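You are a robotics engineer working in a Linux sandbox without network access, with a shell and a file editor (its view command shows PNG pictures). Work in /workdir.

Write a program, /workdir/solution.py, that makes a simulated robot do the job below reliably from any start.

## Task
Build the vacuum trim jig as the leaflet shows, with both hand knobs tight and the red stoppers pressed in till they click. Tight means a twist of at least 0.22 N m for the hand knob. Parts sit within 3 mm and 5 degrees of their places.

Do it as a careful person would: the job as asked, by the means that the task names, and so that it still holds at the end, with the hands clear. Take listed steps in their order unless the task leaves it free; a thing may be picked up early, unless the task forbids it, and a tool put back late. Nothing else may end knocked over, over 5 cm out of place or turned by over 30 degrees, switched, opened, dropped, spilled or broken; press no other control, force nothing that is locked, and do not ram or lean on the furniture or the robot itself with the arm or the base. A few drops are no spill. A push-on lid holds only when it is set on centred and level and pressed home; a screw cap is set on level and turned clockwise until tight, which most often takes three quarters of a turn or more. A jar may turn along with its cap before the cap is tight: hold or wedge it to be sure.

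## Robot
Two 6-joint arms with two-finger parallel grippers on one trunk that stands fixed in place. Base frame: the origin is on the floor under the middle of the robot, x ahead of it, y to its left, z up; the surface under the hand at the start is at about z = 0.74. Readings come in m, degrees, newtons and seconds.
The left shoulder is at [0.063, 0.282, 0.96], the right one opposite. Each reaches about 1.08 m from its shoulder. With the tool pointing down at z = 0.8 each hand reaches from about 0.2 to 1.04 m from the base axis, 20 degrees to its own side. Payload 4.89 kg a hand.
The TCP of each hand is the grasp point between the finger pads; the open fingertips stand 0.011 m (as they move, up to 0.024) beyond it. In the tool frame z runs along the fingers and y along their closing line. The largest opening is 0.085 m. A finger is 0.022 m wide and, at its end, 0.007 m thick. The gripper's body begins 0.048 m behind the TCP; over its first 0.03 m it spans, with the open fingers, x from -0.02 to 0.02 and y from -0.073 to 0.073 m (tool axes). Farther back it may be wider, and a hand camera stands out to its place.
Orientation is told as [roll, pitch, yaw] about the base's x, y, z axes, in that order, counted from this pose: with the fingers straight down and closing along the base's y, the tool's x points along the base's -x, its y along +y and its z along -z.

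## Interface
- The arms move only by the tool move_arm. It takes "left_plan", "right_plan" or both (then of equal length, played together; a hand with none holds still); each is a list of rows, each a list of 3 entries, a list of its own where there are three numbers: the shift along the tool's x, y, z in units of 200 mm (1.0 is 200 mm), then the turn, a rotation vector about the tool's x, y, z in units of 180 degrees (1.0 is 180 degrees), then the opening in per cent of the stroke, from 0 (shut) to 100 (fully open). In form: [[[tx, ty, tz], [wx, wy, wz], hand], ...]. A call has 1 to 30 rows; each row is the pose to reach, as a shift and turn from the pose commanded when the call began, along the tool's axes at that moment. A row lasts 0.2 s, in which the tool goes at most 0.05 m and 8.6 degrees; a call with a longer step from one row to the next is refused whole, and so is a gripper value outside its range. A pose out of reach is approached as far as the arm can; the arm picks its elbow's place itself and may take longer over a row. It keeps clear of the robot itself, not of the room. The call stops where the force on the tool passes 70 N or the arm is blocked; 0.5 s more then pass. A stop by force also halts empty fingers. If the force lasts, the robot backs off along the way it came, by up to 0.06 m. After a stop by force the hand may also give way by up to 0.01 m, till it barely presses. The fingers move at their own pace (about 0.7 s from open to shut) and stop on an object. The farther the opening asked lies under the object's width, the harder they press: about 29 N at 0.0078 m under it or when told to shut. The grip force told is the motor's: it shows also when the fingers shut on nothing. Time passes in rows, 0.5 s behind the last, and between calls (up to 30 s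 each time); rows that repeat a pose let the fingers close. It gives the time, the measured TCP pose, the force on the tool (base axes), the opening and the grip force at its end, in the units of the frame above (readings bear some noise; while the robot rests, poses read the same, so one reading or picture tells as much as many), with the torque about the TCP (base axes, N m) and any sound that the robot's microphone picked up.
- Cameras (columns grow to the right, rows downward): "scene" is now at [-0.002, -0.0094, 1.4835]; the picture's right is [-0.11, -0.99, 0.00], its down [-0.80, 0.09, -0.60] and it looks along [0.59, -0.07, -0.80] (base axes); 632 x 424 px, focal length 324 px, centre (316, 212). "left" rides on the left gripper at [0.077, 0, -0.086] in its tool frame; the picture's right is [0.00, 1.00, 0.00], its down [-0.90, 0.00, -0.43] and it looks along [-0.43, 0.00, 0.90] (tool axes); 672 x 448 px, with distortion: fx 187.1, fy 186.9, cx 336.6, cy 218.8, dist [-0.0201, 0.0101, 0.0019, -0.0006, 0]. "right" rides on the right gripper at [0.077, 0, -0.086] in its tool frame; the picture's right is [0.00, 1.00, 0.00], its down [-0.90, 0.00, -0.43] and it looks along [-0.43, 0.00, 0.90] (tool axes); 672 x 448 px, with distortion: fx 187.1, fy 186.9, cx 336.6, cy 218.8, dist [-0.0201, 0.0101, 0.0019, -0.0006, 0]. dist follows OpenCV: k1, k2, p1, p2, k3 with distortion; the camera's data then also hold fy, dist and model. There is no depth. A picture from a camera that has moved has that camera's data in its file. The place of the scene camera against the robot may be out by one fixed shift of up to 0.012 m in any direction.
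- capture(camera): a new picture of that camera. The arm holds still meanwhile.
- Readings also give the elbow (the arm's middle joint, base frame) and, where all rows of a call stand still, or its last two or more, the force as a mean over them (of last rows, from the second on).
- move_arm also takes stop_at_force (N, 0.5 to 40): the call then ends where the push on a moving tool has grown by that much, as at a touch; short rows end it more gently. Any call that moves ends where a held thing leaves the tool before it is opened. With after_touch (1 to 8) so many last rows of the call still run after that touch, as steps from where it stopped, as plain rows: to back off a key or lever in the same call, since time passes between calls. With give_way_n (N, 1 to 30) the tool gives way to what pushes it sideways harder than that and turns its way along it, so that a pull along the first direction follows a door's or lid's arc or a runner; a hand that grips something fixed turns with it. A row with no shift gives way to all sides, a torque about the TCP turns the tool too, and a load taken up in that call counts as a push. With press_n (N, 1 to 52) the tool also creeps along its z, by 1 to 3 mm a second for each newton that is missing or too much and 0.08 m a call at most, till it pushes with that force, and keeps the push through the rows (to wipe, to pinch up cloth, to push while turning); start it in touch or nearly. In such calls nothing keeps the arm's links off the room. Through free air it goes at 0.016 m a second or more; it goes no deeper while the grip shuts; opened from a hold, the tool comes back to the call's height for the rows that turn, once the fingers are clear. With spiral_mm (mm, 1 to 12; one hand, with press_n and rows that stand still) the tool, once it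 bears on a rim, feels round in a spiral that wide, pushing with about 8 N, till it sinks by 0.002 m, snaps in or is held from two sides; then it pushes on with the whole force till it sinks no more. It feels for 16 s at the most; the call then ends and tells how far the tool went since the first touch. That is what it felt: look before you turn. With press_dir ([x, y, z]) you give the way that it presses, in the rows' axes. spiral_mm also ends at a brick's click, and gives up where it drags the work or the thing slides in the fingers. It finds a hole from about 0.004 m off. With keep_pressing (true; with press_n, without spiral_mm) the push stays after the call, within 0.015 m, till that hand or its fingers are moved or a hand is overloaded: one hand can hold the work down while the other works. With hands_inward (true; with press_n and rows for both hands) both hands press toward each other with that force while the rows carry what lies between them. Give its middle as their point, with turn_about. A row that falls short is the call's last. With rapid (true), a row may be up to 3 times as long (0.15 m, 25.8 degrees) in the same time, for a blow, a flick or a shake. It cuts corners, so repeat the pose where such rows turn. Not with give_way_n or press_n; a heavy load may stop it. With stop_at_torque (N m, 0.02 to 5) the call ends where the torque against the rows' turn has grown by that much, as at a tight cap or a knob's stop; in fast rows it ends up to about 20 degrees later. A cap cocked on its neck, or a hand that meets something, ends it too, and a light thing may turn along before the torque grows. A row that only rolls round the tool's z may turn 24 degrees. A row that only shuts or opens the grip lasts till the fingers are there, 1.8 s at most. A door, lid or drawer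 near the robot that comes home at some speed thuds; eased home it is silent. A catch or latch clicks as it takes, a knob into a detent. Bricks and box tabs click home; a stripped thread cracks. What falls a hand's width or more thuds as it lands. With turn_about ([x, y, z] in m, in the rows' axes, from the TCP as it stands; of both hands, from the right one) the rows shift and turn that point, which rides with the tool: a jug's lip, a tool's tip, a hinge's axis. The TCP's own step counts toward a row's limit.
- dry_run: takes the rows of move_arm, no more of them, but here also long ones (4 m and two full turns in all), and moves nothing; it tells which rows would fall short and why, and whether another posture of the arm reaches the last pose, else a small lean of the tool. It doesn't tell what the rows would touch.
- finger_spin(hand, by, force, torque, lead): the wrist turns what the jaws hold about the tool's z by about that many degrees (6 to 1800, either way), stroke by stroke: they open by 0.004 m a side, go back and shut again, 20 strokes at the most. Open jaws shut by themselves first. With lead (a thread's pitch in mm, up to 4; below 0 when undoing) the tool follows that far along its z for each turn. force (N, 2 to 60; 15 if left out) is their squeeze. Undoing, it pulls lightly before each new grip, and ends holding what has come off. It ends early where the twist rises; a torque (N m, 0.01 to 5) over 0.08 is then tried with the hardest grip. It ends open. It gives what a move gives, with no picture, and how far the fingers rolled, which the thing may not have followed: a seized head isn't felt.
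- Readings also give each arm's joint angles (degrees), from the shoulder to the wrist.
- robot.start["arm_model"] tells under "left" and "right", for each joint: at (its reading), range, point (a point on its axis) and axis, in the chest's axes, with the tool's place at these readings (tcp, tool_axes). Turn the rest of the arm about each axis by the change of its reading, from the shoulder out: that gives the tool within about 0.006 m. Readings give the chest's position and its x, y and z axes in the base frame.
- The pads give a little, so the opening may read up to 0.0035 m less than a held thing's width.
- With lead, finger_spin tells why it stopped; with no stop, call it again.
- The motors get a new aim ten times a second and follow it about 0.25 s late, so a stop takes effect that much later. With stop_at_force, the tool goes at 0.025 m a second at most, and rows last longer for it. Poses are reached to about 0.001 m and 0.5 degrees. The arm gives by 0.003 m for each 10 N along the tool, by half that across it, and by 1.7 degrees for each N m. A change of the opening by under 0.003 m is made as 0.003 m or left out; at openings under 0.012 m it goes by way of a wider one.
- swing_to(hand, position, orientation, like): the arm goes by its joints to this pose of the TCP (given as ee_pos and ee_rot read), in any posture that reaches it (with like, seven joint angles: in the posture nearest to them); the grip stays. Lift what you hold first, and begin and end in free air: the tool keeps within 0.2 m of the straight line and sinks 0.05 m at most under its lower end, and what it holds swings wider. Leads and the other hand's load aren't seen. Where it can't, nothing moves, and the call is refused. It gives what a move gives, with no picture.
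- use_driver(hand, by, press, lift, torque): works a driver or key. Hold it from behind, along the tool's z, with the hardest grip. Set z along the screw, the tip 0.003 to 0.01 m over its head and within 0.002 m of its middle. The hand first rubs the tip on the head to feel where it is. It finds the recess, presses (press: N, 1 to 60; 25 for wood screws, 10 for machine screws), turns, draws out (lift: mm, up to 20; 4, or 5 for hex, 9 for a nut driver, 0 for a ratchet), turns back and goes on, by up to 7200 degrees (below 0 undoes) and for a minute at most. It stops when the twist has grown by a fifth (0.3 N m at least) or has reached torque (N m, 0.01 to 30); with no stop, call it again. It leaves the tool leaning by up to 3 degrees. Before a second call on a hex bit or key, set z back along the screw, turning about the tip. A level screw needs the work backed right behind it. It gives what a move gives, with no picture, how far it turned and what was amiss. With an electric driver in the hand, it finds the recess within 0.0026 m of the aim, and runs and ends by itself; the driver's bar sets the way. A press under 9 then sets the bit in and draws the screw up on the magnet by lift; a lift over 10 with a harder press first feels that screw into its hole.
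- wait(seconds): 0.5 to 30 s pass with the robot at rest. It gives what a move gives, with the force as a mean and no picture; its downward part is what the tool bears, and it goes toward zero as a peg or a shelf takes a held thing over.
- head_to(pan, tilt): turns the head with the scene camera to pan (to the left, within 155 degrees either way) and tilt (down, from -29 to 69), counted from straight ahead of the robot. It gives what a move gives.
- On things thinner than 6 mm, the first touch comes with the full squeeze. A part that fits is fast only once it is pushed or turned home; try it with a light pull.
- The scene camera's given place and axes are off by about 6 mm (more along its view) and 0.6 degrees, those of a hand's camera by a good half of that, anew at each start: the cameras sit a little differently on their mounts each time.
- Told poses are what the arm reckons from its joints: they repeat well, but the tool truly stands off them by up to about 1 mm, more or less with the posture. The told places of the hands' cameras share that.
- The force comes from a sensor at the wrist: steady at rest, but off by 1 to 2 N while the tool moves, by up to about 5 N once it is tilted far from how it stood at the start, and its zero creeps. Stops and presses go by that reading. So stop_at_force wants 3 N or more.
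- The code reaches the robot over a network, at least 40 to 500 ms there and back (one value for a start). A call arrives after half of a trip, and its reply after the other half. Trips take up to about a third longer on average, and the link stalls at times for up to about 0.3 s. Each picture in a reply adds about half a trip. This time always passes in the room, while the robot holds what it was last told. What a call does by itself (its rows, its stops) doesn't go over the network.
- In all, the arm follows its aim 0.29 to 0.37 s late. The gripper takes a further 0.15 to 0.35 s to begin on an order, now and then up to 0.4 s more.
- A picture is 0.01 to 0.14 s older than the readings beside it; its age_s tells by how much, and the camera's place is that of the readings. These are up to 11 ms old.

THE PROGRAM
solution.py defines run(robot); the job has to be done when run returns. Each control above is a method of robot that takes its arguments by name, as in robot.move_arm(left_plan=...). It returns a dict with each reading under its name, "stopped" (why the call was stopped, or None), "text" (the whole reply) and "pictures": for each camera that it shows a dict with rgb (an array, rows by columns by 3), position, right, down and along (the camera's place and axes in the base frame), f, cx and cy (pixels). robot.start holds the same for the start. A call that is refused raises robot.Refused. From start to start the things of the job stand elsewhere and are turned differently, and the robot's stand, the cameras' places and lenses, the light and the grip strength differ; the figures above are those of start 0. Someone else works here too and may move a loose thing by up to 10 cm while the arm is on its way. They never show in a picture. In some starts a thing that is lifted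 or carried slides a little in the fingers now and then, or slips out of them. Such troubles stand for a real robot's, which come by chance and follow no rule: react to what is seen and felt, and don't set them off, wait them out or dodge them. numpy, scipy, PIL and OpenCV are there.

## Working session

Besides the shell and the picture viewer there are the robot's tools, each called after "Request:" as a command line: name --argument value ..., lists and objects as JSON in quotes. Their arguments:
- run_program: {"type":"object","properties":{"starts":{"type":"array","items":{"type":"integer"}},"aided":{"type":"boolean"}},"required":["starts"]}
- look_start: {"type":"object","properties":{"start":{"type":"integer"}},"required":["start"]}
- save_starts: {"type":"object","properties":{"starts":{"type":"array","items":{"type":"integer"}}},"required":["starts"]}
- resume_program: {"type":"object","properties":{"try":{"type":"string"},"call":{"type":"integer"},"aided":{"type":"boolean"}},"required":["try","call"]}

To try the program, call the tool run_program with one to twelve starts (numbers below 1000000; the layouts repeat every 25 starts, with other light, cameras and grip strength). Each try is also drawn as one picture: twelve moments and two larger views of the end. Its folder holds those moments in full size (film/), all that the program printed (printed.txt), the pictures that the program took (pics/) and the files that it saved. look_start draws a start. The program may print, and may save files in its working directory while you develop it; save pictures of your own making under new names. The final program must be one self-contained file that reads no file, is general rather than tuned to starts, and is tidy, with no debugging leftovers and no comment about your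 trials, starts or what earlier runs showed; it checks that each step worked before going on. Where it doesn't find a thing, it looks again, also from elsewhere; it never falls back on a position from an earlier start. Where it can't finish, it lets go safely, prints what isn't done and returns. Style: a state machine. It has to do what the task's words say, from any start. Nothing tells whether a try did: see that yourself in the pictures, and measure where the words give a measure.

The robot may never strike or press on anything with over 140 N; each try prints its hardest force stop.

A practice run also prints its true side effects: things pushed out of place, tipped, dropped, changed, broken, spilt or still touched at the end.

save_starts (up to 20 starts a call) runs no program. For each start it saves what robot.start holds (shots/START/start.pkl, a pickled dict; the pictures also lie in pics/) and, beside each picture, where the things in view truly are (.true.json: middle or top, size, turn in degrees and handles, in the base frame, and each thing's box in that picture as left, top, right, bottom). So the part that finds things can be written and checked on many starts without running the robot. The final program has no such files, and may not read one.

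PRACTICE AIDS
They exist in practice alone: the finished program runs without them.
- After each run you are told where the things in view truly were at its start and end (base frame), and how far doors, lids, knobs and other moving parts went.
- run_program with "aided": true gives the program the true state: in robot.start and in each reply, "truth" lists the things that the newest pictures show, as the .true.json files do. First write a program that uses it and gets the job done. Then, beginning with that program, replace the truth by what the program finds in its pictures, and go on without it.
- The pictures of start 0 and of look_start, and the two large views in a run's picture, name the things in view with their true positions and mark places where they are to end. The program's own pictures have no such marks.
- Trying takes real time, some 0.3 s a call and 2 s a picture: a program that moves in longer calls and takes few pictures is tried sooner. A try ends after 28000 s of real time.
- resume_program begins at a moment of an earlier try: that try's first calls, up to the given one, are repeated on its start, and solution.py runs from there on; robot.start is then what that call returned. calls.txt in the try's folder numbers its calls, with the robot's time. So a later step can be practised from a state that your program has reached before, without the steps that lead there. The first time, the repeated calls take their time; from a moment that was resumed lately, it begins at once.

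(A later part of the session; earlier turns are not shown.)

```bash
cd /workdir; cat src/h_plan.py
```

```text
# ---------------------------------------------------------------- how to hold and move a part

LEAST_GAP, WIDEST_GAP = 0.003, 0.007    # between an open finger and the part
KNOB_SWING = 0.056                      # the opening at which the fingers swing round a knob's bar
ROUND = ('ball', 'bushing', 'stopper', 'ring', 'dowel')
HALF_TURN = ('knob', 'baffle', 'plain wall', 'gasket', 'crown')
UNSTEADY = [('stopper', 69)]            # a part may be found at this tilt, but does not stay so when it is put down


def faces(width, half, low, high, turns=(0,), places=(0,), frames=(np.eye(4),)):
    """Opposite faces that the fingers can take, square to y (mm): their length, bottom and top, and places on them."""
    return width, half, low, high, places, [frame @ pose(R=turn('z', degrees)) for degrees in turns for frame in frames]


def slab_faces(thickness, height, half, low, turns, places):
    """The sides of a slab, taken from its top or its bottom; and its top and bottom, taken from either side."""
    top, bottom, *sides = ([pose((0, 0, height / 2 * MM), turn('z', spin) @ turn('x', tilt)) for spin in turns]
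                           for tilt in (0, 180, -90, 90))
    return [faces(thickness, half, low - height / 2, height / 2, [0], places, top + bottom),
            faces(height, half, -thickness / 2, thickness / 2, [0], places, sides[0] + sides[1])]


GRIP_FACES = {
    'ball': [faces(16, 0, 14, 24)],
    'bushing': [faces(24, 0, 15.5, 24)],
    'stopper': [faces(18, 0, 9, 21)],
    'ring': [faces(22, 0, 0, 10)],
    'dowel': [faces(10, 0, 13, 34)],
    'knob': [faces(12, 18, 17, 30, places=(-12, 0, 12)), faces(44, 3, 14, 30, [90]),
             faces(30, 6, -5, 5, [0, 180], frames=[pose((0, 0, 0.015), turn('x', 90))])],
    'long wall': slab_faces(16, 63, 110, 33, [0, 180], range(-80, 81, 20)),
    'hose wall': slab_faces(15, 55, 48, 30, [90, 270], (-28, -22, 0, 22, 28)),
    'baffle': slab_faces(15, 55, 48, 37, [90], (-28, -14, 0, 14, 28)),
    'plain wall': slab_faces(15, 55, 48, 30, [90], (-28, -22, 0, 22, 28)),
    'gasket': [faces(16, 66, 0, 4, [0, 180], (-51, -38, -24, 0, 24, 38, 51), [pose((0, 0.052, 0))])],
    'nest': [faces(42, 38, 12, 28, [0, 180])],
    'crown': slab_faces(42, 22, 38, 0, [0], [0]),
}


def symmetric(kind, T, any_turn=False):
    """All poses in which a part lies just as it does at this one."""
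    turns = range(0, 360, 15 if kind in ROUND or any_turn else 180 if kind in HALF_TURN else 360)
    poses = [T @ pose(R=turn('z', degrees)) for degrees in turns]
    if kind in TWO_ENDED:
        poses += [S @ pose(2 * SHAPES[kind].middle, turn('x', 180)) for S in poses]
    return np.array(poses)


class Grasps:
    """Ways to hold a part at one width, or up to leeway under it: poses of the tool on the part, and how poor each is."""

    def __init__(self, kind, width, tools, costs, leeway=0.004):
        self.width, self.leeway = width, leeway
        self.hull, self.wanted = hand_hull(width + 0.001, width + 2 * LEAST_GAP)
        keep = (SHAPES[kind].hull.distance(self.hull, tools) >= self.wanted).all(0)
        self.tools, self.cost = tools[keep], costs[keep]


def pad_depth(points, width):
    """How far points, given in the tool's frame, lie within the outline of the pads."""
    beyond = points[:, 2] - fingertip(width)
    return np.minimum(0.011 - np.abs(points[:, 0]), np.minimum(-beyond, beyond + 0.036))


@cache
def face_grasps(kind):
    """All grasps that lay the pads flat on faces of a part."""
    groups = []
    for width, half, low, high, places, frames in GRIP_FACES[kind]:
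        face = np.array([(u, 0, z) for u in np.arange(-half, half + 1, 2) for z in np.arange(low + 0.5, high)]) * MM
        tilts = range(-165, 181, 15) if kind in SMALL else range(-50, 51, 5 if kind == 'gasket' else 10)
        depths = range(5) if kind == 'gasket' else range(-6 if kind == 'dowel' else 0, 17, 2)
        tools = np.array([pose((place * MM, 0, (low + high) / 2 * MM), turn('y', tilt) @ FINGERS_DOWN)
                          @ pose((aside * MM, 0, depth * MM - fingertip(width * MM)))
                          for tilt, place, aside, depth
                          in product(tilts, places, range(-9, 10, 3) if half < 10 else [0], depths)])
        weights = np.array([ramp(pad_depth(apply(back, face), width * MM), 0, 0.003) for back in inverse(tools)])
        share = weights.sum(1) / weights.sum(1).max()
        lever = weights @ face[:, 0] / (weights.sum(1) + 1e-9)
        costs, firm = 4 * (1 - share) ** 2 + (lever / 0.04) ** 2, share > (0.12 if kind == 'dowel' else 0.3)
        costs += 20 * np.maximum(0.3 - share, 0)
        groups.append(Grasps(kind, width * MM, np.concatenate([frame @ tools[firm] for frame in frames]),
                             np.tile(costs[firm], len(frames))))
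    return groups


def pinches(thing):
    """Grasps from above on whatever of a part lies opposite, for parts whose faces the fingers can't get at."""
    points, found = apply(thing.pose, thing.shape.faces[:, :3]), {}
    for bearing, lean, aside, depth in product(range(0, 360, 15), (-30, -15, 0, 15, 30), (-6, 0, 6), range(-3, 10, 3)):
        tool = pose(thing.middle, turn('z', bearing) @ turn('y', lean) @ FINGERS_DOWN) @ pose((aside * MM, 0, (depth - 24) * MM))
        local = apply(inverse(tool), points)
        local = local[pad_depth(local, 0.02) > 0]
        if len(local) > 10:
            ends = [local[side * local[:, 1] > (side * local[:, 1]).max() - 0.001].mean(0) for side in (-1, 1)]
            slant, span = angle_between(ends[1] - ends[0], (0, 1, 0)), np.ptp(local[:, 1])
            if slant < 38 and span > 0.008 and pad_depth(np.array(ends), 0.02).min() > 0.002:
                width = np.ceil(span / 0.003) * 0.003
                tool = tool @ pose((0, np.mean(ends, 0)[1], 0.024 - fingertip(width)))
                off = np.linalg.norm(np.cross(apply(inverse(tool), thing.middle) - ends[0], unit(ends[1] - ends[0])))
                found.setdefault(width, []).append((inverse(thing.pose) @ tool, (slant / 12) ** 2 + (off / 0.008) ** 2))
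    return [Grasps(thing.kind, width, *map(np.array, zip(*ways)), 0.012) for width, ways in found.items()]


def backed_off(tool, distance):
    """The tool drawn back as nearly straight up as the planes of its pads allow."""
    return shifted(tool, distance * unit(UP - tool[2, 1] * tool[:3, 1]))


def hand_room(arm, hull, wanted, tools, obstacles):
    """The room that hand and wrist have to spare at each of the tool's poses."""
    room = (clearance(hull, tools, obstacles) - wanted).min(0)
    for joints in arm.kinematics.wrist_joints(arm.kinematics.stance(tools)):
        poses = np.tile(np.eye(4), (len(tools), 1, 1))
        poses[:, :3, 3] = joints
        room = np.minimum(room, clearance(WRIST_HOUSING, poses, obstacles)[0])
    return room


def strain(arm, grasps, tools, obstacles, lift):
    """How awkward each of the tool's poses is for an arm; infinite where it can't be taken, or lifted from there."""
    stance = arm.kinematics.stance(tools)
    slack = np.minimum(arm.kinematics.slack(stance), arm.kinematics.slack(stance + (0, 0, lift, 0, 0, 0)))
    tilt = np.degrees(np.arccos(np.clip(-tools[:, 2, 2], -1, 1)))
    usable = (slack > 0) & (tools[:, 2, 3] + fingertip(grasps.width) * tools[:, 2, 2] - 0.011 * np.abs(tools[:, 2, 0]) > TABLE)
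    room = np.zeros(len(tools))
    room[usable] = hand_room(arm, grasps.hull, grasps.wanted, tools[usable], obstacles)
    cost = ((tilt / 42) ** 2 + 10 * tools[:, 2, 1] ** 2 + (stance[:, 5] / 165) ** 6 + 0.1 * (stance[:, 5] / 90) ** 2
            + ramp(slack, 0.015, 0) + 1.5 * ramp(room, 0.005, 0.0008) ** 3)
    for T in arm.shunned:
        alike = (np.abs(tools[:, :3, 1] @ T[:3, 1]) > 0.9) & (tools[:, :3, 2] @ T[:3, 2] > 0.97)
        cost += 3 * alike * ramp(np.linalg.norm(tools[:, :3, 3] - T[:3, 3], axis=1), 0.02, 0)
    return np.where(room > 0.0008, cost, np.inf)


def stroke_strain(arm, grasps, tools, axis, obstacles):
    """How awkward it is to screw a knob down by half turns that begin at each of the tool's poses."""
    wide = copy(grasps)
    wide.hull, wide.wanted = hand_hull(grasps.width, KNOB_SWING)
    cost = (np.degrees(np.arccos(np.clip(-tools[:, 2, 2], -1, 1))) / 12) ** 2
    cost[(arm.kinematics.stance(tools)[:, 5] < 14) | (np.abs(tools[:, 2, 1]) > 0.01) | (grasps.width > 0.02)] = np.inf
    for degrees in range(0, 181, 20):
        usable = np.isfinite(cost)
        turned = turned_about(np.eye(4), axis, -degrees) @ tools[usable]
        cost[usable] += strain(arm, wide, turned, obstacles, 0.007) / 10
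    return cost


class Stop:
    """A place where a part is taken up or set down: for each arm and grasp, its best pose there and the cost."""

    def __init__(self, groups, poses, extras, arms, obstacles, screwed=False):
        self.ways = [(arm, grasps, k) for arm in arms for grasps in groups for k in range(len(grasps.tools))]
        costs = []
        for arm, grasps in product(arms, groups):
            upward = np.einsum('pi,gij->jpg', poses[:, 2, :3], grasps.tools[:, :3, :3])
            row, column = np.nonzero((upward[2] < -0.44) & (np.abs(upward[1]) < 0.76))
            costs.append(np.full(upward.shape[1:], np.inf))
            tools = poses[row] @ grasps.tools[column]
            cost = strain(arm, grasps, tools, obstacles, 0.025 if screwed else 0.05) + grasps.cost[column] / 2
            for stud in np.unique(poses[:, :3, 3], axis=0) if screwed else ():
                mine = np.isfinite(cost) & (poses[row, :3, 3] == stud).all(1)
                cost[mine] += stroke_strain(arm, grasps, tools[mine], stud, obstacles)
            costs[-1][row, column] = cost
        costs = np.concatenate(costs, 1) + np.reshape(extras, (-1, 1))
        self.poses, self.best, self.cost = poses, costs.argmin(0), costs.min(0)


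class Transfer:
    """The best way to take a part from one stop to another in one grasp."""

    def __init__(self, source, target):
        costs = source.cost + target.cost
        k = costs.argmin()
        self.cost = costs[k]
        self.arm, self.grasps, row = source.ways[k]
        self.grasp = self.grasps.tools[row]
        self.start, self.end, self.choice = source.poses[source.best[k]], target.poses[target.best[k]], target.best[k]


def resting_poses(kind, toppled):
    """The poses in which a part lies still over the origin, and how unsafe each is; a toppled slab may lie on any side."""
    shape, sides = SHAPES[kind], [np.eye(3)]
    if toppled and kind in SMALL:
        sides = [turn('x', tilt) for tilt in RESTING_TILTS[kind] if (kind, tilt) not in UNSTEADY]
    elif toppled and kind not in ('gasket', 'nest'):
        sides = [R for R in SIDES_DOWN.as_matrix()[2:] if kind != 'hose wall' or R[2, 0] > -0.5]
    for side in sides:
        level = abs(side[2, 2]) > 0.99
        for yaw in range(0, 180 if level and kind in HALF_TURN else 360, 360 if level and kind in ROUND else 30):
            R = turn('z', yaw) @ side
            risk = {'ball': 2, 'dowel': 1, 'gasket': 6}.get(kind, 0) if side[2, 2] > 0.99 else 3 * (kind not in SMALL)
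            yield pose(-R @ shape.middle * (1, 1, 0) - (shape.corners @ R[2]).min() * UP, R), risk


def room_for(kind, poses, obstacles):
    """How far a part is from the obstacles at each of the poses."""
    return np.min([thing.shape.hull.distance(SHAPES[kind].hull, inverse(thing.pose) @ poses).min(0) for thing in obstacles], 0)


def free_spots(kind, region, obstacles, arms, count):
    """Places on the bench with much room for a part, far enough apart and in easy reach."""
    points = region.points(0.02).reshape(-1, 3)
    probe = Hull([np.array([[0, 0, 0.004], [0, 0, 0.05]])], SIDES)
    room = np.min([thing.shape.hull.distance(probe, inverse(thing.pose) @ np.array([pose(p) for p in points]))[0]
                   for thing in obstacles], axis=0)
    far = np.array([np.linalg.norm((points - arm.kinematics.shoulder)[:, :2], axis=1) for arm in arms])
    spots = []
    for distance in (*far, far.max(0)) * count:
        worth = np.minimum(room, SHAPES[kind].radius + 0.06) - 0.25 * np.maximum(distance - 0.62, 0)
        spots.append(points[worth.argmax()])
        room = np.where(np.linalg.norm(points - spots[-1], axis=1) < 0.07, 0, room)
    return spots


def resting_places(kind, origin, region, obstacles, arms):
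    """Poses in which a part, taken up at origin, can lie on the bench with room round it, and how unsafe each is."""
    for spot in free_spots(kind, region, obstacles, arms, 2):
        for T, risk in resting_poses(kind, origin[2, 2] < 0.9):
            T = shifted(T, spot)
            if room_for(kind, T[None], obstacles)[0] > 0.012:
                yield T, risk


def relay_transfer(kind, source, target, arms, obstacles, region, whim):
    """The first leg of the best way to the target on which the part is set down and taken anew, and its whole cost.

    Each side that the part can lie on is made dearer by up to whim, at random: a way that has failed is not kept to.
    """
    arrivals, departures, dearer = [], [], defaultdict(lambda: whim * RANDOM.random())
    for T, risk in resting_places(kind, source.poses[0], region, obstacles, arms):
        risk += dearer[round(T[2, 2], 2)]
        departures.append(Stop(face_grasps(kind), symmetric(kind, T), 1 + risk, arms, obstacles))
        arrivals.append(departures[-1])
        if kind == 'gasket' or kind in ROUND and abs(T[2, 2]) < 0.9:
            level = pose(T[:3, 3] * (1, 1, 0) + (TABLE + 0.018) * UP, turn('z', yaw_of(T)) @ turn('x', 90))
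            poses = np.r_[symmetric(kind, T), symmetric(kind, shifted(T, 0.008 * UP) if kind == 'gasket' else level)]
            arrivals[-1] = Stop(face_grasps(kind), poses, np.repeat([1, 3], len(poses) // 2), arms, obstacles)
    onward = np.array([(stop.cost + target.cost).min() for stop in departures])
    between = np.array([[(a.cost + b.cost).min() for b in arrivals] for a in departures])
    for _ in range(2 if arrivals else 0):
        onward = np.minimum(onward, (between + onward).min(1))
    legs = [(Transfer(source, stop), rest) for stop, rest in zip(arrivals, onward)]
    return min(((leg, leg.cost + rest) for leg, rest in legs), key=lambda way: way[1], default=(None, np.inf))


def pinch_transfer(thing, arms, obstacles, region):
    """The best way to pinch a part as it lies and to put it down, lying just so, where there is room."""
    groups, foot = pinches(thing), thing.corners[:, 2].min()
    centred = shifted(thing.pose, (0.002 - foot) * UP - thing.middle * (1, 1, 0))
    poses = [flat_pose(*spot, yaw) @ centred for spot in free_spots(thing.kind, region, obstacles, arms, 1)
             for yaw in range(0, 360, 45)]
    stops = [Stop(groups, np.array(options), 0, arms, obstacles) for options in ([thing.pose], poses) if groups]
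    return Transfer(*stops) if stops else None


def way_down(arm, grasps, origin, obstacles, region):
    """The best pose at which to let go of the part in a hand, as it is held now."""
    kind, held = arm.load.kind, copy(grasps)
    held.tools, held.cost = inverse(arm.hold)[None], np.zeros(1)
    places = list(resting_places(kind, origin, region, obstacles, [arm])) + [(origin, 4)]
    options = [(shifted(S, drop * UP), risk + 400 * drop) for T, risk in places for S in symmetric(kind, T)
               for drop in (0, 0.004, 0.01, 0.025)]
    poses, risks = map(np.array, zip(*options))
    stop = Stop([held], poses, risks, [arm], obstacles)
    return poses[stop.best[0]] if np.isfinite(stop.cost[0]) else shifted(origin, 0.02 * UP)


def fingertips_on(point, tilts):
    """Poses of the tool at which the shut fingertips stand on a point: flat, or if tilted, by an edge."""
    return np.array([pose(point, turn('y', tilt) @ FINGERS_DOWN) @ pose((0.011 * np.sign(tilt), 0, -fingertip(0)))
                     for tilt in tilts])


def drag_transfer(thing, arms, obstacles, loose, region):
    """The best way to draw a part along under the shut fingertips, to where the fingers can take it."""
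    shape, kind = thing.shape, thing.kind
    top = apply(thing.pose, shape.faces[shape.faces[:, 3:6] @ thing.pose[2, :3] > 0.6, :3])
    top = top[np.argsort(np.linalg.norm((top - thing.middle)[:, :2], axis=1))]
    places = list(product(top[np.geomspace(1, len(top), 10).astype(int) - 1], (0.001, 0.005, 0.011), range(0, 360, 30)))
    tools = np.concatenate([flat_pose(*point + height * UP, spin) @ fingertips_on((0, 0, 0), (0, -20, 20, -40, 40))
                            for point, height, spin in places])
    costs = np.repeat([(np.linalg.norm(point - thing.middle) / 0.04) ** 2 + 200 * height for point, height, _ in places], 5)
    lengthwise = thing.pose[:3, np.ptp(shape.corners, axis=0).argmax()]
    ends, extras = [], []
    for bearing in np.arctan2(lengthwise[1], lengthwise[0]) + np.arange(16) * np.pi / 8:
        path = np.array([shifted(thing.pose, way * np.array([np.cos(bearing), np.sin(bearing), 0])) for way in np.arange(19) * 0.01])
        rooms = (room_for(kind, path, things) for things in ([t for t in obstacles if t not in loose], obstacles))
        clear, untouched = (np.minimum.accumulate(room) > min(room[0], 0.003) - 0.002 for room in rooms)
        for k in (3, 5, 8, 12, 18):
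            if clear[k] and region.holds(apply(path[k], shape.middle)):
                taking = Stop(face_grasps(kind), symmetric(kind, path[k]), 0, arms, obstacles).cost.min()
                ends.append(path[k])
                extras.append(min(taking, 12) + 0.15 * k + 5 * (not untouched[k])
                              + 3 * ramp(room_for(kind, path[k:k + 1], obstacles)[0], 0.03, 0))
    groups = [Grasps(kind, 0, inverse(thing.pose) @ tools, costs)]
    if ends and len(groups[0].tools):
        return Transfer(Stop(groups, thing.pose[None], 0, arms, obstacles), Stop(groups, np.array(ends), extras, arms, obstacles))


def press_pose(arm, stopper, obstacles):
    """The tool's pose at which the shut fingertips stand on a stopper."""
    tools = fingertips_on(0.0215 * UP, (0, -10, 10, -20, 20, -30, 30))
    poses = symmetric('stopper', stopper.pose)
    turns = [gap(T @ tools[0], arm.aim)[1] / 200 for T in poses]
    stop = Stop([Grasps('stopper', 0, tools, np.zeros(len(tools)))], poses, turns, [arm], obstacles)
    way = Transfer(stop, stop)
    if not np.isfinite(way.cost):
        raise Upset('the hand finds no way to press a stopper')
    return way.start @ way.grasp


def shift_into_reach(base, home, tools, arms, obstacles):
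    """A free shift of the base after which an arm can take each of the tool's poses, which go along with it.

    It is None where there is no need for one, or no gain from it. The base stays within 45 mm of its home.
    """
    def slack(shifts):
        moved = np.array([pose(shift) for shift in shifts])[:, None] @ tools
        return np.max([arm.kinematics.slack(arm.kinematics.stance(moved)) for arm in arms], 0).min(1)

    now, steps = slack(np.zeros((1, 3)))[0], np.arange(-45, 46) * MM
    shifts = grid(pose(home - base.pose[:3, 3]), steps, steps, 0)[np.hypot(*np.meshgrid(steps, steps)) <= 0.045]
    gains = np.minimum(slack(shifts), 0.012) - now - 0.02 * np.linalg.norm(shifts, axis=1) if now < 0.002 else np.zeros(0)
    for shift in shifts[np.argsort(-gains)[:np.count_nonzero(gains > 0.002)]]:
        room = room_for('base', np.array([shifted(base.pose, share * shift) for share in np.linspace(0, 1, 6)]), obstacles)
        if room.min() >= min(room[0], 0.004):
            return shift
```

```bash
cd /workdir; cat tools/lg.sh; ls runs | tail -12; for s in 153 166; do echo "=== $s"; grep -E "SETBACK|UPSET|LOST|RETRY|BAD HOLD|DRAG|SLID|HANGS|shift|JIG" runs/042*_start$s/log.txt | cut -c1-150; done
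```

```text
#!/bin/bash
# lg.sh RUN from to
awk -v a=${2:-0} -v b=${3:-99999} '$1+0>=a && $1+0<=b' /workdir/runs/$1*/log.txt | grep -vE "==|play|route|settle|over |entered|home |held |hold |base seen|host|gripped|stroke|SLID|missing \[\]|entry height" | sed -E 's/np.float64//g; s/ +/ /g; s/ level \[[^]]*\]//' | cut -c1-${4:-150}
041_start112
041_start117
041_start128
041_start141
042_start101
042_start102
042_start110
042_start122
042_start124
042_start140
042_start153
042_start166
=== 153
 164.0 SLID? 0.44 -> 0.44 (np.float64(0.0006306023833356041), np.float64(1.6353349806405895))
 174.8 SLID? 0.37 -> 0.36 (np.float64(0.0050781292524282005), np.float64(10.282400626688457))
 200.3 SLID? 0.51 -> 0.49 (np.float64(0.00020295852759772779), np.float64(0.7518100904887014))
 208.3 SLID? 0.50 -> 0.48 (np.float64(0.000296085448912087), np.float64(0.45789415579950393))
 306.9 RETRY long wall
 339.1 SETBACK 1 the long wall had to be put down too often
 379.2 SLID? 0.37 -> 0.73 (np.float64(0.010763597177958082), np.float64(0.7912683430723949))
 503.3 SETBACK 1 the gasket had to be put down too often
 532.3 LOST gasket
 607.1 SETBACK 3 a stud is out of reach
 607.1 shift [-33.8  -29.16  -0.  ] right cost 0.5
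 646.0 UPSET stopped in row 9 (right hand): the held thing left the tool; the commanded pose is now the measured one
 646.0 SETBACK 4 stopped in row 9 (right hand): the held thing left the tool; the commanded pose is now the measured one
 646.0 LOST ring
 672.6 LOST knob
 699.1 UPSET stopped in row 5 (right hand): the held thing left the tool; the commanded pose is now the measured one
 699.1 SETBACK 5 stopped in row 5 (right hand): the held thing left the tool; the commanded pose is now the measured one
 699.1 LOST ring
 753.5 RETRY ring
 761.7 RETRY ring
 766.9 RETRY ring
 776.3 RETRY ring
 788.4 RETRY ring
 800.5 RETRY ring
 814.2 RETRY ring
 815.6 SETBACK 6 the ring had to be put down too often
 900.7 RETRY ring
 905.7 RETRY ring
 910.6 RETRY ring
 918.6 RETRY ring
 925.1 RETRY ring
 929.9 RETRY ring
 936.2 RETRY ring
 937.7 SETBACK 1 the ring had to be put down too often
 978.9 RETRY ring
 988.3 RETRY ring
1028.3 SETBACK 1 the knob had to be put down too often
1078.4 SETBACK 2 the knob had to be put down too often
1083.1 SLID? 0.58 -> 0.70 (np.float64(0.001851493760069803), np.float64(7.805192668079062))
1116.5 SLID? 0.55 -> 0.58 (np.float64(0.0006386100661393288), np.float64(0.78117085567317))
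1388.3 SLID? 0.47 -> 0.47 (np.float64(0.0008075350548863364), np.float64(0.9646851826321555))
1400.5 SLID? 0.11 -> 0.28 (np.float64(0.008950588450275857), np.float64(11.770129743894817))
1427.0 SLID? 0.50 -> 0.50 (np.float64(0.0004446210615835068), np.float64(0.9658873981621199))
1437.2 SLID? 0.31 -> 0.33 (np.float64(0.0004218462515783993), np.float64(0.5572078845250357))
1476.7 SLID? 0.53 -> 0.53 (np.float64(0.00012216940561699595), np.float64(0.0851370209539268))
1543.5 SETBACK 1 the stopper had to be put down too often
1548.2 SLID? 0.48 -> 0.56 (np.float64(0.0014951047348241112), np.float64(6.714115352151005))
1604.2 SETBACK 2 the stopper had to be put down too often
1661.5 SETBACK 3 the stopper had to be put down too often
1665.2 SLID? 0.51 -> 0.51 (np.float64(0.0005240649516566348), np.float64(0.30543050990602594))
1740.1 RETRY crown
1750.4 RETRY crown
1762.4 RETRY crown
1767.1 RETRY crown
1781.2 RETRY crown
1787.8 RETRY crown
1795.5 RETRY crown
1796.8 SETBACK 1 the crown had to be put down too often
1829.0 UPSET stopped in row 6 (right hand): the held thing left the tool; the commanded pose is now the measured one
1829.0 SETBACK 2 stopped in row 6 (right hand): the held thing left the tool; the commanded pose is now the measured one
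1829.0 LOST crown
=== 166
 145.1 SLID? 0.60 -> 0.61 (np.float64(0.0011243073899616964), np.float64(1.99477066717895))
 151.2 SLID? 0.51 -> 0.49 (np.float64(0.0005688567017652716), np.float64(0.06369565354058876))
 151.2 RETRY ball
 152.9 SLID? 0.52 -> 0.52 (np.float64(0.0007109833219722399), np.float64(0.4012433777610933))
 164.2 SLID? 0.49 -> 0.50 (np.float64(0.0005370738774172532), np.float64(0.3429168189714805))
 164.2 RETRY ball
 165.9 SLID? 0.53 -> 0.52 (np.float64(0.0006113199037778109), np.float64(0.35153357560247134))
 170.6 SLID? 0.50 -> 0.48 (np.float64(0.0004848562460639995), np.float64(0.5587006380890953))
 170.6 RETRY ball
 172.4 SLID? 0.55 -> 0.55 (np.float64(0.0005785723708787435), np.float64(0.21047994729535646))
 179.6 SLID? 0.44 -> 0.44 (np.float64(0.0004250314513586747), np.float64(0.44874533235479375))
 179.6 RETRY ball
 181.5 SLID? 0.51 -> 0.51 (np.float64(0.0006477831002838643), np.float64(0.6639227548496074))
 192.9 SLID? 0.45 -> 0.44 (np.float64(0.0005402707261537199), np.float64(1.2659975542727784))
 192.9 RETRY ball
 194.7 SLID? 0.52 -> 0.52 (np.float64(0.0006588211790945732), np.float64(0.4154854589728136))
 199.2 SLID? 0.51 -> 0.52 (np.float64(0.0004752666435781831), np.float64(0.10578419652131313))
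 228.4 SETBACK 1 the fingers did not get hold of the ball
 240.7 LOST dowel
 240.7 LOST ball
 254.6 SETBACK 2 the ball is not where it was
 254.6 LOST ball
 254.6 LOST dowel
 254.6 LOST dowel
 306.6 SETBACK 4 the hand finds no way to take the ball
 306.6 DRAG ball right [-74.11 -30.12   0.  ] cost 2.0
 324.0 LOST ball
 339.4 LOST baffle
 339.4 LOST dowel
 364.4 LOST dowel
 382.4 LOST dowel
 398.6 SETBACK 5 the ball is not where it was
 398.6 LOST ball
 398.6 LOST dowel
 398.6 LOST dowel
 458.4 LOST dowel
 477.6 SETBACK 8 no ball was found
 563.1 LOST dowel
 609.2 SLID? 0.44 -> 0.50 (np.float64(0.0011660250566380528), np.float64(0.27581737781656845))
 619.0 SLID? 0.50 -> 0.44 (np.float64(0.00495058209595661), np.float64(11.933421945379015))
 726.0 SETBACK 1 the long wall had to be put down too often
 821.8 SETBACK 1 the baffle had to be put down too often
 877.0 SETBACK 1 the plain wall had to be put down too often
 983.7 SETBACK 3 a stud is out of reach
 983.7 shift [-40.49 -15.91  -0.  ] right cost 0.5
1097.0 SETBACK 1 the knob had to be put down too often
1101.3 SLID? 0.46 -> 0.47 (np.float64(0.0007677517913822136), np.float64(0.4924995721413331))
1135.8 SETBACK 2 the knob had to be put down too often
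1139.7 SLID? 0.56 -> 0.56 (np.float64(0.0005752655051532025), np.float64(1.3920090866755235))
1179.8 SETBACK 3 the knob had to be put down too often
1184.6 SLID? 0.55 -> 0.58 (np.float64(0.0012258765685566491), np.float64(0.41242603473473055))
1208.1 SLID? 0.60 -> 0.63 (np.float64(0.0016949418583175608), np.float64(1.8545362170042485))
1341.0 SETBACK 1 the knob had to be put down too often
1502.5 SETBACK 1 the fingers did not get hold of the dowel
1545.2 SLID? 0.34 -> 0.33 (np.float64(0.0005550564674695979), np.float64(0.5948058272567786))
1553.3 SLID? 0.49 -> 0.54 (np.float64(0.006635711488859606), np.float64(9.980577056501216))
1596.3 SETBACK 1 the fingers did not get hold of the dowel
1626.6 SETBACK 2 the fingers did not get hold of the dowel
1657.2 SETBACK 3 the fingers did not get hold of the dowel
1678.4 SETBACK 5 the hand finds no way to take the dowel
1678.4 DRAG dowel right [-7.63 49.41  0.  ] cost 2.4
1704.9 LOST dowel
1732.1 SETBACK 6 the dowel is not where it was
1732.1 LOST dowel
1752.9 SETBACK 9 no dowel was found
1861.6 SLID? 0.45 -> 0.45 (np.float64(0.0004259777771449832), np.float64(0.5445465394517359))
1878.2 SETBACK 1 the stopper is not where it was
1878.2 LOST stopper
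1915.8 SETBACK 2 the stopper had to be put down too often
1918.8 SLID? 0.47 -> 0.47 (np.float64(0.002097781065641676), np.float64(11.705540649852162))
1977.8 SETBACK 3 the stopper had to be put down too often
1983.1 SLID? 0.38 -> 0.44 (np.float64(0.0035356392969786024), np.float64(8.001673245188336))
2015.2 SLID? 0.49 -> 0.49 (np.float64(0.0006415502716186801), np.float64(1.9556594199855524))
2030.7 SLID? 0.55 -> 0.59 (np.float64(0.0005543321089298119), np.float64(1.403954645908776))
2087.6 SETBACK 1 the stopper had to be put down too often
2093.0 SLID? 0.49 -> 0.50 (np.float64(0.0006543124254277214), np.float64(1.6857663020460107))
2124.1 SLID? 0.45 -> 0.45 (np.float64(0.0005180888181058384), np.float64(1.878768427929512))
```

```bash
cd /workdir; for s in 124 122 101; do echo "=== $s"; grep -E "SETBACK|UPSET|LOST|RETRY|BAD HOLD|DRAG|SLID|HANGS|shift|JIG" runs/042*_start$s/log.txt | cut -c1-150; tail -1 runs/042*_start$s/log.txt | cut -c1-100; done
```

```text
=== 124
 151.9 SLID? 0.28 -> 0.32 (np.float64(0.009580356164188942), np.float64(12.687686203252927))
 159.2 SLID? 0.26 -> 0.27 (np.float64(0.0004087969973586541), np.float64(1.156505748129155))
 181.7 SLID? 0.38 -> 0.37 (np.float64(0.0008634942857676905), np.float64(1.5176694102787107))
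 189.2 SLID? 0.21 -> 0.30 (np.float64(0.013252462473249191), np.float64(23.87810870827509))
 280.1 UPSET stopped in row 6 (left hand): the held thing left the tool; the commanded pose is now the measured one
 280.1 SETBACK 1 stopped in row 6 (left hand): the held thing left the tool; the commanded pose is now the measured one
 280.1 LOST long wall
 338.4 UPSET stopped in row 6 (left hand): the held thing left the tool; the commanded pose is now the measured one
 338.4 SETBACK 1 stopped in row 6 (left hand): the held thing left the tool; the commanded pose is now the measured one
 338.4 LOST long wall
 386.5 RETRY long wall
 441.6 SLID? 0.42 -> 0.70 (np.float64(0.0077100406408465464), np.float64(0.405543518172704))
 506.1 SLID? 0.15 -> 0.75 (np.float64(0.007511267570343738), np.float64(2.971792602507412))
 506.1 BAD HOLD
 506.1 SETBACK 1 the gasket had to be put down too often
 530.1 JIG MOVED (np.float64(0.0), np.float64(0.0))
 530.1 LOST gasket
 602.7 SETBACK 3 a stud is out of reach
 602.7 shift [-35.1    3.68   0.01] right cost 0.9
 633.6 SETBACK 4 the ring is not where it was
 633.6 LOST ring
 732.0 SLID? 0.58 -> 0.58 (np.float64(0.0004089626955798905), np.float64(0.5771723825559557))
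 772.1 SETBACK 1 the knob had to be put down too often
 809.6 SETBACK 2 the knob had to be put down too often
 813.4 SLID? 0.47 -> 0.48 (np.float64(0.0004102002804389536), np.float64(0.09048723089487375))
 849.1 SETBACK 3 the knob had to be put down too often
 883.9 SLID? 0.58 -> 0.58 (np.float64(0.0004656431387863051), np.float64(1.5004228768036725))
1013.7 SETBACK 1 the knob had to be put down too often
1018.9 SLID? 0.49 -> 0.50 (np.float64(0.0008163551867175298), np.float64(2.5017536395433897))
1179.5 SLID? 0.59 -> 0.59 (np.float64(9.729038504785235e-05), np.float64(0.3286008753359573))
1204.5 SLID? 0.46 -> 0.45 (np.float64(0.00011330223743242159), np.float64(0.35773826414567844))
1214.2 SLID? 0.51 -> 0.55 (np.float64(0.006532314596854583), np.float64(12.13845359062759))
1240.0 SLID? 0.43 -> 0.45 (np.float64(0.0005330415314182711), np.float64(2.157140501095114))
1246.2 SLID? 0.42 -> 0.42 (np.float64(0.00024824179502180545), np.float64(0.8585165618650457))
1278.2 SLID? 0.33 -> 0.35 (np.float64(0.0021411587902872664), np.float64(0.3003872752750051))
1286.2 RETRY stopper
1287.5 SLID? 0.39 -> 0.38 (np.float64(0.0005474149239137869), np.float64(2.3042969459951594))
1292.7 RETRY stopper
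1294.1 SLID? 0.30 -> 0.34 (np.float64(0.002198189384108859), np.float64(0.21177687610262144))
1299.2 RETRY stopper
1300.5 SLID? 0.32 -> 0.37 (np.float64(0.002097806119724451), np.float64(1.3480960375243276))
1304.1 RETRY stopper
1305.5 SLID? 0.38 -> 0.39 (np.float64(0.0005479291488201875), np.float64(2.3164520200021066))
1308.9 RETRY stopper
1310.3 SLID? 0.31 -> 0.38 (np.float64(0.0021747691834451926), np.float64(0.13725747065841284))
1316.4 SLID? 0.29 -> 0.41 (np.float64(0.00408142594640411), np.float64(12.874707824653608))
1357.2    play r 19 {'rapid': True} off [ 0.44 -0.95  1.7 ] F [0.7 0.5 0.3] w 57.1  
=== 122
 186.1 SLID? 0.47 -> 0.48 (np.float64(0.0005965775367983139), np.float64(1.704301202584946))
 194.9 SLID? 0.41 -> 0.42 (np.float64(0.005101413263626194), np.float64(11.22485675258749))
 219.8 SLID? 0.35 -> 0.46 (np.float64(0.006455729062021448), np.float64(13.253069272418347))
 226.3 SLID? 0.37 -> 0.53 (np.float64(0.00644037346592068), np.float64(13.121625669953383))
 284.0 SETBACK 1 the bushing had to be put down too often
 447.9 RETRY hose wall
 642.9 SLID? 0.55 -> 0.55 (np.float64(0.0015397452757071625), np.float64(0.24129420598769039))
 675.8 SETBACK 1 the knob had to be put down too often
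 722.1 SETBACK 2 the knob had to be put down too often
 727.7 SLID? 0.58 -> 0.58 (np.float64(0.0006008684911877303), np.float64(0.3435741188011074))
 771.5 SETBACK 3 the knob had to be put down too often
 776.3 SLID? 0.46 -> 0.46 (np.float64(0.0002646130901257639), np.float64(0.9331703421145624))
 799.4 SETBACK 4 the knob is not where it was
 799.4 LOST knob
 964.7 SETBACK 1 the knob had to be put down too often
 969.6 SLID? 0.55 -> 0.61 (np.float64(0.0011656681650455537), np.float64(1.832400316655793))
1205.8 SLID? 0.53 -> 0.54 (np.float64(0.0004893178920854269), np.float64(2.1599255211440433))
1216.4 SLID? 0.57 -> 0.57 (np.float64(0.00041256433565968134), np.float64(1.4992113336685744))
1254.6 SLID? 0.31 -> 0.31 (np.float64(0.00036450028984097525), np.float64(1.6434065103971849))
1263.7 SLID? 0.46 -> 0.45 (np.float64(0.00022630649681437462), np.float64(0.09910764347712858))
1299.6    play l 18 {'rapid': True} off [-1.03 -0.93 -1.  ] F [-0.3  0.2 -0.2] w 56.8  
=== 101
 124.4 SLID? 0.48 -> 0.49 (np.float64(0.0010296231627039789), np.float64(1.6716949206002387))
 133.3 SLID? 0.57 -> 0.53 (np.float64(0.0007510923178590758), np.float64(0.24869180091541082))
 154.9 SLID? 0.48 -> 0.48 (np.float64(0.0004840788202864907), np.float64(0.4567555791459586))
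 173.6 SLID? 0.23 -> 0.33 (np.float64(0.010302737273798483), np.float64(20.557356467876573))
 229.2 UPSET stopped in row 5 (left hand): the held thing left the tool; the commanded pose is now the measured one
 229.2 SETBACK 1 stopped in row 5 (left hand): the held thing left the tool; the commanded pose is now the measured one
 229.2 LOST bushing
 287.4 SETBACK 2 the bushing had to be put down too often
 380.5 RETRY long wall
 473.5 RETRY plain wall
 631.0 SETBACK 1 the knob had to be put down too often
 636.2 SLID? 0.59 -> 0.60 (np.float64(0.0012255689908849717), np.float64(5.269631746000793))
 670.8 SETBACK 2 the knob had to be put down too often
 829.4 SETBACK 1 the knob had to be put down too often
 995.0 SLID? 0.53 -> 0.66 (np.float64(0.006295408478020236), np.float64(11.24167816282308))
1052.0 SLID? 0.44 -> 0.39 (np.float64(0.001648882508114679), np.float64(0.2871666634980289))
1062.4 SLID? 0.45 -> 0.45 (np.float64(0.00022705034726607038), np.float64(1.0885371907885328))
1092.9 SLID? 0.42 -> 0.41 (np.float64(0.00028268484064036044), np.float64(2.1942134399979967))
1101.2 SLID? 0.56 -> 0.56 (np.float64(0.000319166227554048), np.float64(1.9332219617395907))
1138.2    play l 9 {'rapid': True} off [-0.74 -1.74  0.7 ] F [0.5 0.1 1.2] w 57.0  
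```

```bash
cd /workdir; grep -E "base seen|SEATED|over part|entered part|home part|RETRY|host|touch|pull|== (carry|choose|draw_near).*" runs/042*_start153/log.txt | awk '$1>560 && $1<1130' | sed -E 's/np.float64//g; s/ +/ /g' | cut -c1-170 | grep -v "== choose"
```

```text
 567.7 over part off [-0.09 -0.02 34.06] [ 0.23 0.04 -0.03] F [ 0.4 0. -0.8] T [ 0.05 0.08 -0.03]
 570.2 entered part off [-0.23 -0.15 29.76] [ 0.23 0.04 -0.03] F [ 0.2 0.2 -0.5] T [ 0.01 0.08 -0.02]
 573.2 home part off [-0.02 -0.38 2.61] [ 0.14 -0.18 -0. ] F [0.4 0. 0. ] T [ 0.03 0.07 -0.01]
 575.5 base seen [-0.48 0.21 0.3 ] [-0.01 0. -0.08] length 395 edges 0.62
 575.5 SEATED gasket [ 0.06 -0.13 0.22] [ 0.09 -0.1 0.32] level [ 0.06 -0.21 0.06] edges 0.78 colour 0.95
 584.6 == carry call 296 real 1173 cpu 103 mem 663 nest
 591.2 base seen [ 0.26 -0.19 -0.14] [ 0.01 -0.01 -0.02] length 267 edges 0.71
 600.0 over part off [-0.14 -0.08 31.62] [0.03 0.1 0.06] F [ 0.4 0. -5.2] T [ 0.01 0.05 -0.04]
 601.9 entered part off [ 0.28 -0.24 24.92] [0.03 0.1 0.06] F [ 0.5 0.3 -4.8] T [-0.06 0.06 -0.01]
 604.9 home part off [-0.25 0.15 0.13] [-0.14 -0.14 0.07] F [-0.3 -0.3 -2.3] T [-0.03 0.02 -0.03]
 607.1 base seen [-0.44 1.44 -0.88] [ 0.01 -0.02 0.22] length 156 edges 0.43
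 607.1 SEATED nest [ 0.39 -1.35 0.9 ] [-0.2 -0.32 -0.08] level [ 0.35 -1.39 0.68] edges 0.78 colour 0.77
 607.1 == draw_near call 312 real 1221 cpu 104 mem 663 nest
 608.9 base seen [ 0.12 0.12 -0.34] [ 0.01 -0.01 0.03] length 729 edges 0.72
 618.3 base seen [-0.94 0.24 -0.14] [-0. 0.01 -0.01] length 426 edges 0.65
 619.9 base seen [ 0.14 -0.55 -0.08] [-0. 0.02 -0.01] length 426 edges 0.67
 622.7 base seen [ 0.13 -0.1 -0.57] [ 0.02 -0.03 -0.02] length 778 edges 0.63
 643.7 == carry call 330 real 1341 cpu 111 mem 663 ring
 697.6 == carry call 349 real 1441 cpu 123 mem 663 ring
 739.3 == carry call 366 real 1513 cpu 132 mem 663 ring
 742.6 base seen [ 0.29 0.22 -0.31] [-0. 0.01 0.07] length 529 edges 0.58
 751.7 over part off [-0.08 -0.21 18.45] [ 0.07 0.12 -29.96] F [0. 1.1 0.4] T [-0.15 0.04 -0.07]
 753.5 entered part off [-0.24 0.25 17.16] [ 0.1 0.22 -29.96] F [0.1 1.2 0.8] T [-0.18 0.02 -0.06]
 753.5 RETRY ring
 755.0 base seen [-0.31 0.06 -0.32] [-0. 0. -0.04] length 525 edges 0.58
 760.0 over part off [ 0.24 0.25 18.95] [ -0.29 -0.34 -29.87] F [0.6 1.3 0. ] T [-0.19 0.13 -0.06]
 761.7 entered part off [ 0.21 0.07 16.95] [ -0.38 -0.31 -29.9 ] F [0.2 1.4 1.7] T [-0.23 0.1 -0.05]
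 761.7 RETRY ring
 763.2 base seen [-0.04 -0.08 -0.37] [-0. 0.01 0. ] length 526 edges 0.56
 765.0 over part off [ 0.72 -0.19 18.99] [ 0.18 0.41 -29.9 ] F [-0.2 1.2 0.2] T [-0.23 0.03 -0.04]
 766.9 entered part off [ 1.36 -0.53 16.59] [ 0.28 0.38 -29.88] F [1.1 1.5 1.7] T [-0.21 0.08 -0.04]
 766.9 RETRY ring
 768.3 base seen [ 0.01 -0.09 -0.17] [-0. 0.01 0.01] length 529 edges 0.61
 774.5 over part off [-0.27 -0.11 19.34] [ 0.2 -0.15 -29.86] F [-0.5 1.4 0.3] T [-0.21 -0.02 -0.06]
 776.3 entered part off [-0.19 0.1 16.84] [ 0.2 -0.15 -29.86] F [0.6 1.2 1.1] T [-0.2 0.12 -0.05]
 776.3 RETRY ring
 777.7 base seen [-0.01 0.18 -0.36] [-0.01 0. -0.01] length 527 edges 0.56
 786.7 over part off [-0.27 0.49 18.83] [ -0.01 -0.1 -29.9 ] F [0.3 1.2 0.7] T [-0.21 0.12 -0.07]
 788.4 entered part off [-0.33 0.7 17.13] [ -0.01 -0.1 -29.8 ] F [0.4 1.3 1.7] T [-0.21 0.15 -0.05]
 788.4 RETRY ring
 789.9 base seen [ 0.06 0.04 -0.23] [-0.01 0.01 0.03] length 526 edges 0.59
 798.8 over part off [ 0.43 -0.68 18.81] [ -0.43 -0.07 -29.83] F [0.3 1.2 0.8] T [-0.22 0.11 -0.07]
 800.5 entered part off [ 0.37 -0.47 17.01] [ -0.43 -0.07 -29.83] F [0.6 1.3 1.2] T [-0.2 0.13 -0.08]
 800.5 RETRY ring
 801.9 base seen [ 0.24 0.12 -0.11] [-0.01 0.01 -0.01] length 527 edges 0.60
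 812.3 over part off [ 0.74 0.48 19.06] [ 0.1 0.12 -29.79] F [0.4 1.2 0.8] T [-0.17 0.1 -0.04]
 814.2 entered part off [ 0.57 0.79 16.86] [ 0.12 0.22 -29.69] F [0.1 1.2 1.2] T [-0.21 0.13 -0.05]
 814.2 RETRY ring
 845.6 == carry call 433 real 1812 cpu 141 mem 663 ring
 849.4 base seen [-0.17 -0.32 -0.08] [-0.01 -0.01 -0.07] length 506 edges 0.65
 854.0 over part off [-0.38 -0.68 18.3 ] [ -0. 0.23 -44.69] F [ 0.3 0.3 -0.2] T [-0.05 0.05 -0.03]
 855.9 entered part off [ 0.24 -0.32 14.51] [ -0.04 0.14 -44.69] F [0.6 0.8 0. ] T [-0.05 0. -0.01]
 857.7 home part off [ 0.43 -0.61 0.22] [ 0.01 0. -44.69] F [1.2 0.7 1.1] T [-0.04 0. 0. ]
 860.1 base seen [ 0.02 0.07 -0.06] [-0.01 -0.01 -0.01] length 521 edges 0.66
 860.1 SEATED ring [ 0.33 -0.94 0.94] [ 0.05 -0.22 0. ] level [ 0.51 -1.02 0.06] edges 0.85 colour 0.87
 886.1 == carry call 452 real 1903 cpu 145 mem 663 ring
 889.8 base seen [-0.74 -0.58 -0.76] [-0.04 0.04 0.15] length 680 edges 0.42
 898.9 over part off [-0.39 0. 19.69] [ 0.21 0.07 -59.84] F [ 0.3 -0.4 -0.4] T [0.05 0.05 0.01]
 900.7 entered part off [-0.35 0.02 17.49] [ 0.29 0.03 -59.79] F [ 0.3 -0.2 0.6] T [ 0.05 0.04 -0.01]
 900.7 RETRY ring
 902.1 base seen [-0.04 -0.24 -0.71] [-0.03 0.03 0. ] length 672 edges 0.44
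 903.9 over part off [-0.26 0.16 18.77] [ -0.39 -0.04 -59.89] F [-0.1 -0.3 -0.1] T [0.05 0.03 0.01]
 905.7 entered part off [ 0.22 -0.08 17.87] [ -0.39 -0.04 -59.89] F [ 0.2 -0.4 0.4] T [0.07 0.03 0.01]
 905.7 RETRY ring
 907.1 base seen [-0.16 -0.02 -0.7 ] [-0.03 0.02 0.02] length 674 edges 0.44
 908.9 over part off [ 0.63 -0.11 19.34] [ 0.05 -0.17 -59.86] F [ 0.3 -0.7 -0.7] T [0.1 0.01 0.03]
 910.6 entered part off [ 0.49 -0.24 17.24] [ 0.05 -0.17 -59.86] F [ 0.2 -0.7 0.4] T [0.1 0.01 0.04]
 910.6 RETRY ring
 912.0 base seen [-0.02 -0.15 -0.75] [-0.03 0.04 -0.02] length 672 edges 0.42
 916.8 over part off [-0.77 0.08 19.21] [ 0.27 0.21 -59.84] F [ 0. -0.3 -0.3] T [ 0.04 0.01 -0.01]
 918.6 entered part off [-0.41 0.27 17.51] [ 0.27 0.21 -59.84] F [-0.4 -0.1 0.5] T [ 0.02 -0.05 -0.01]
 918.6 RETRY ring
 920.1 base seen [-0.09 0.08 -0.82] [-0.03 0.03 0.01] length 677 edges 0.40
 923.4 over part off [ 0.26 0.48 19.11] [ -0.43 -0.09 -60. ] F [ 0.2 -0.4 -0.5] T [0.07 0.03 0.01]
 925.1 entered part off [ 0.33 0.55 17.81] [ -0.43 -0.09 -60. ] F [ 0.1 -0.1 0.7] T [ 0.03 0.02 -0.02]
 925.1 RETRY ring
 926.5 base seen [ 0.31 0.05 -0.52] [-0.03 0.03 0. ] length 681 edges 0.51
 928.2 over part off [-0.16 -0.55 19.2 ] [ 0.2 -0.12 -60. ] F [-0.1 -0.2 -0.7] T [ 0.06 -0.03 0. ]
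 929.9 entered part off [ 0.03 -1.05 17.3 ] [ 0.2 -0.12 -60. ] F [0. 0.1 0.6] T [-0.01 0.03 -0.02]
 929.9 RETRY ring
 931.4 base seen [-0.16 0.06 -0.52] [-0.03 0.03 -0.01] length 671 edges 0.51
 934.6 over part off [ 0.59 0.12 18.68] [ 0.35 0.3 -60.15] F [ 0.6 -0.1 -0.7] T [ 0.03 0.05 -0.03]
 936.2 entered part off [ 0.48 0.22 17.49] [ 0.29 0.21 -60.15] F [-0.4 -0.1 0.9] T [ 0.01 0.02 -0.01]
 936.2 RETRY ring
 970.1 == carry call 503 real 2093 cpu 151 mem 663 ring
 974.4 base seen [ 0.58 1.02 -0.21] [ 0.01 -0.01 -0.12] length 609 edges 0.68
 977.6 over part off [-0.18 -0.2 18.81] [ 0.29 -0.09 -29.73] F [ 0. -0.2 -0.3] T [ 0.04 0.03 -0.03]
 978.9 entered part off [-0.24 -0.12 17.41] [ 0.29 -0.08 -29.63] F [-0.1 -0.1 0.3] T [ 0.03 0.03 -0.03]
 978.9 RETRY ring
 980.4 base seen [ 0.02 -0.2 -0.37] [ 0.02 -0.01 0.01] length 600 edges 0.65
 986.5 over part off [-0.29 0.67 19.49] [ -0.17 0.11 -29.63] F [0.3 0.2 0.4] T [-0.02 0.05 -0.03]
 988.3 entered part off [-0.09 0.44 17.69] [ -0.17 0.11 -29.63] F [-0.2 0. 1.3] T [ 0.01 0. -0.02]
 988.3 RETRY ring
 989.7 base seen [-0.21 0.1 -0.14] [ 0.01 -0.01 0.02] length 599 edges 0.67
 991.5 over part off [ 0.46 -0.64 18.71] [ -0.17 0.01 -29.65] F [ 0.1 0. -0.1] T [ 0. 0.01 -0.02]
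 993.3 entered part off [ 0.9 -0.73 13.52] [ -0.3 -0.06 -29.65] F [1.1 0.1 0.9] T [-0.02 -0.01 -0.01]
 995.1 home part off [ 0.82 -0.83 0.41] [ -0.08 -0.02 -29.65] F [3.1 0.7 2.3] T [ 0. -0.08 -0.02]
 997.6 base seen [-0.02 -0.01 -0.28] [ 0.01 0. -0.02] length 629 edges 0.69
 997.6 SEATED ring [ 0.61 -0.99 1.16] [ 0.13 -0.22 0. ] level [ 0.77 -1.01 0.06] edges 0.87 colour 0.87
1112.8 == carry call 561 real 2392 cpu 180 mem 663 knob
1116.5 base seen [ 0.35 -0.16 -0.2 ] [-0.01 -0.01 -0.04] length 505 edges 0.61
1124.4 touch [-0.27 0.42 7.56]
```

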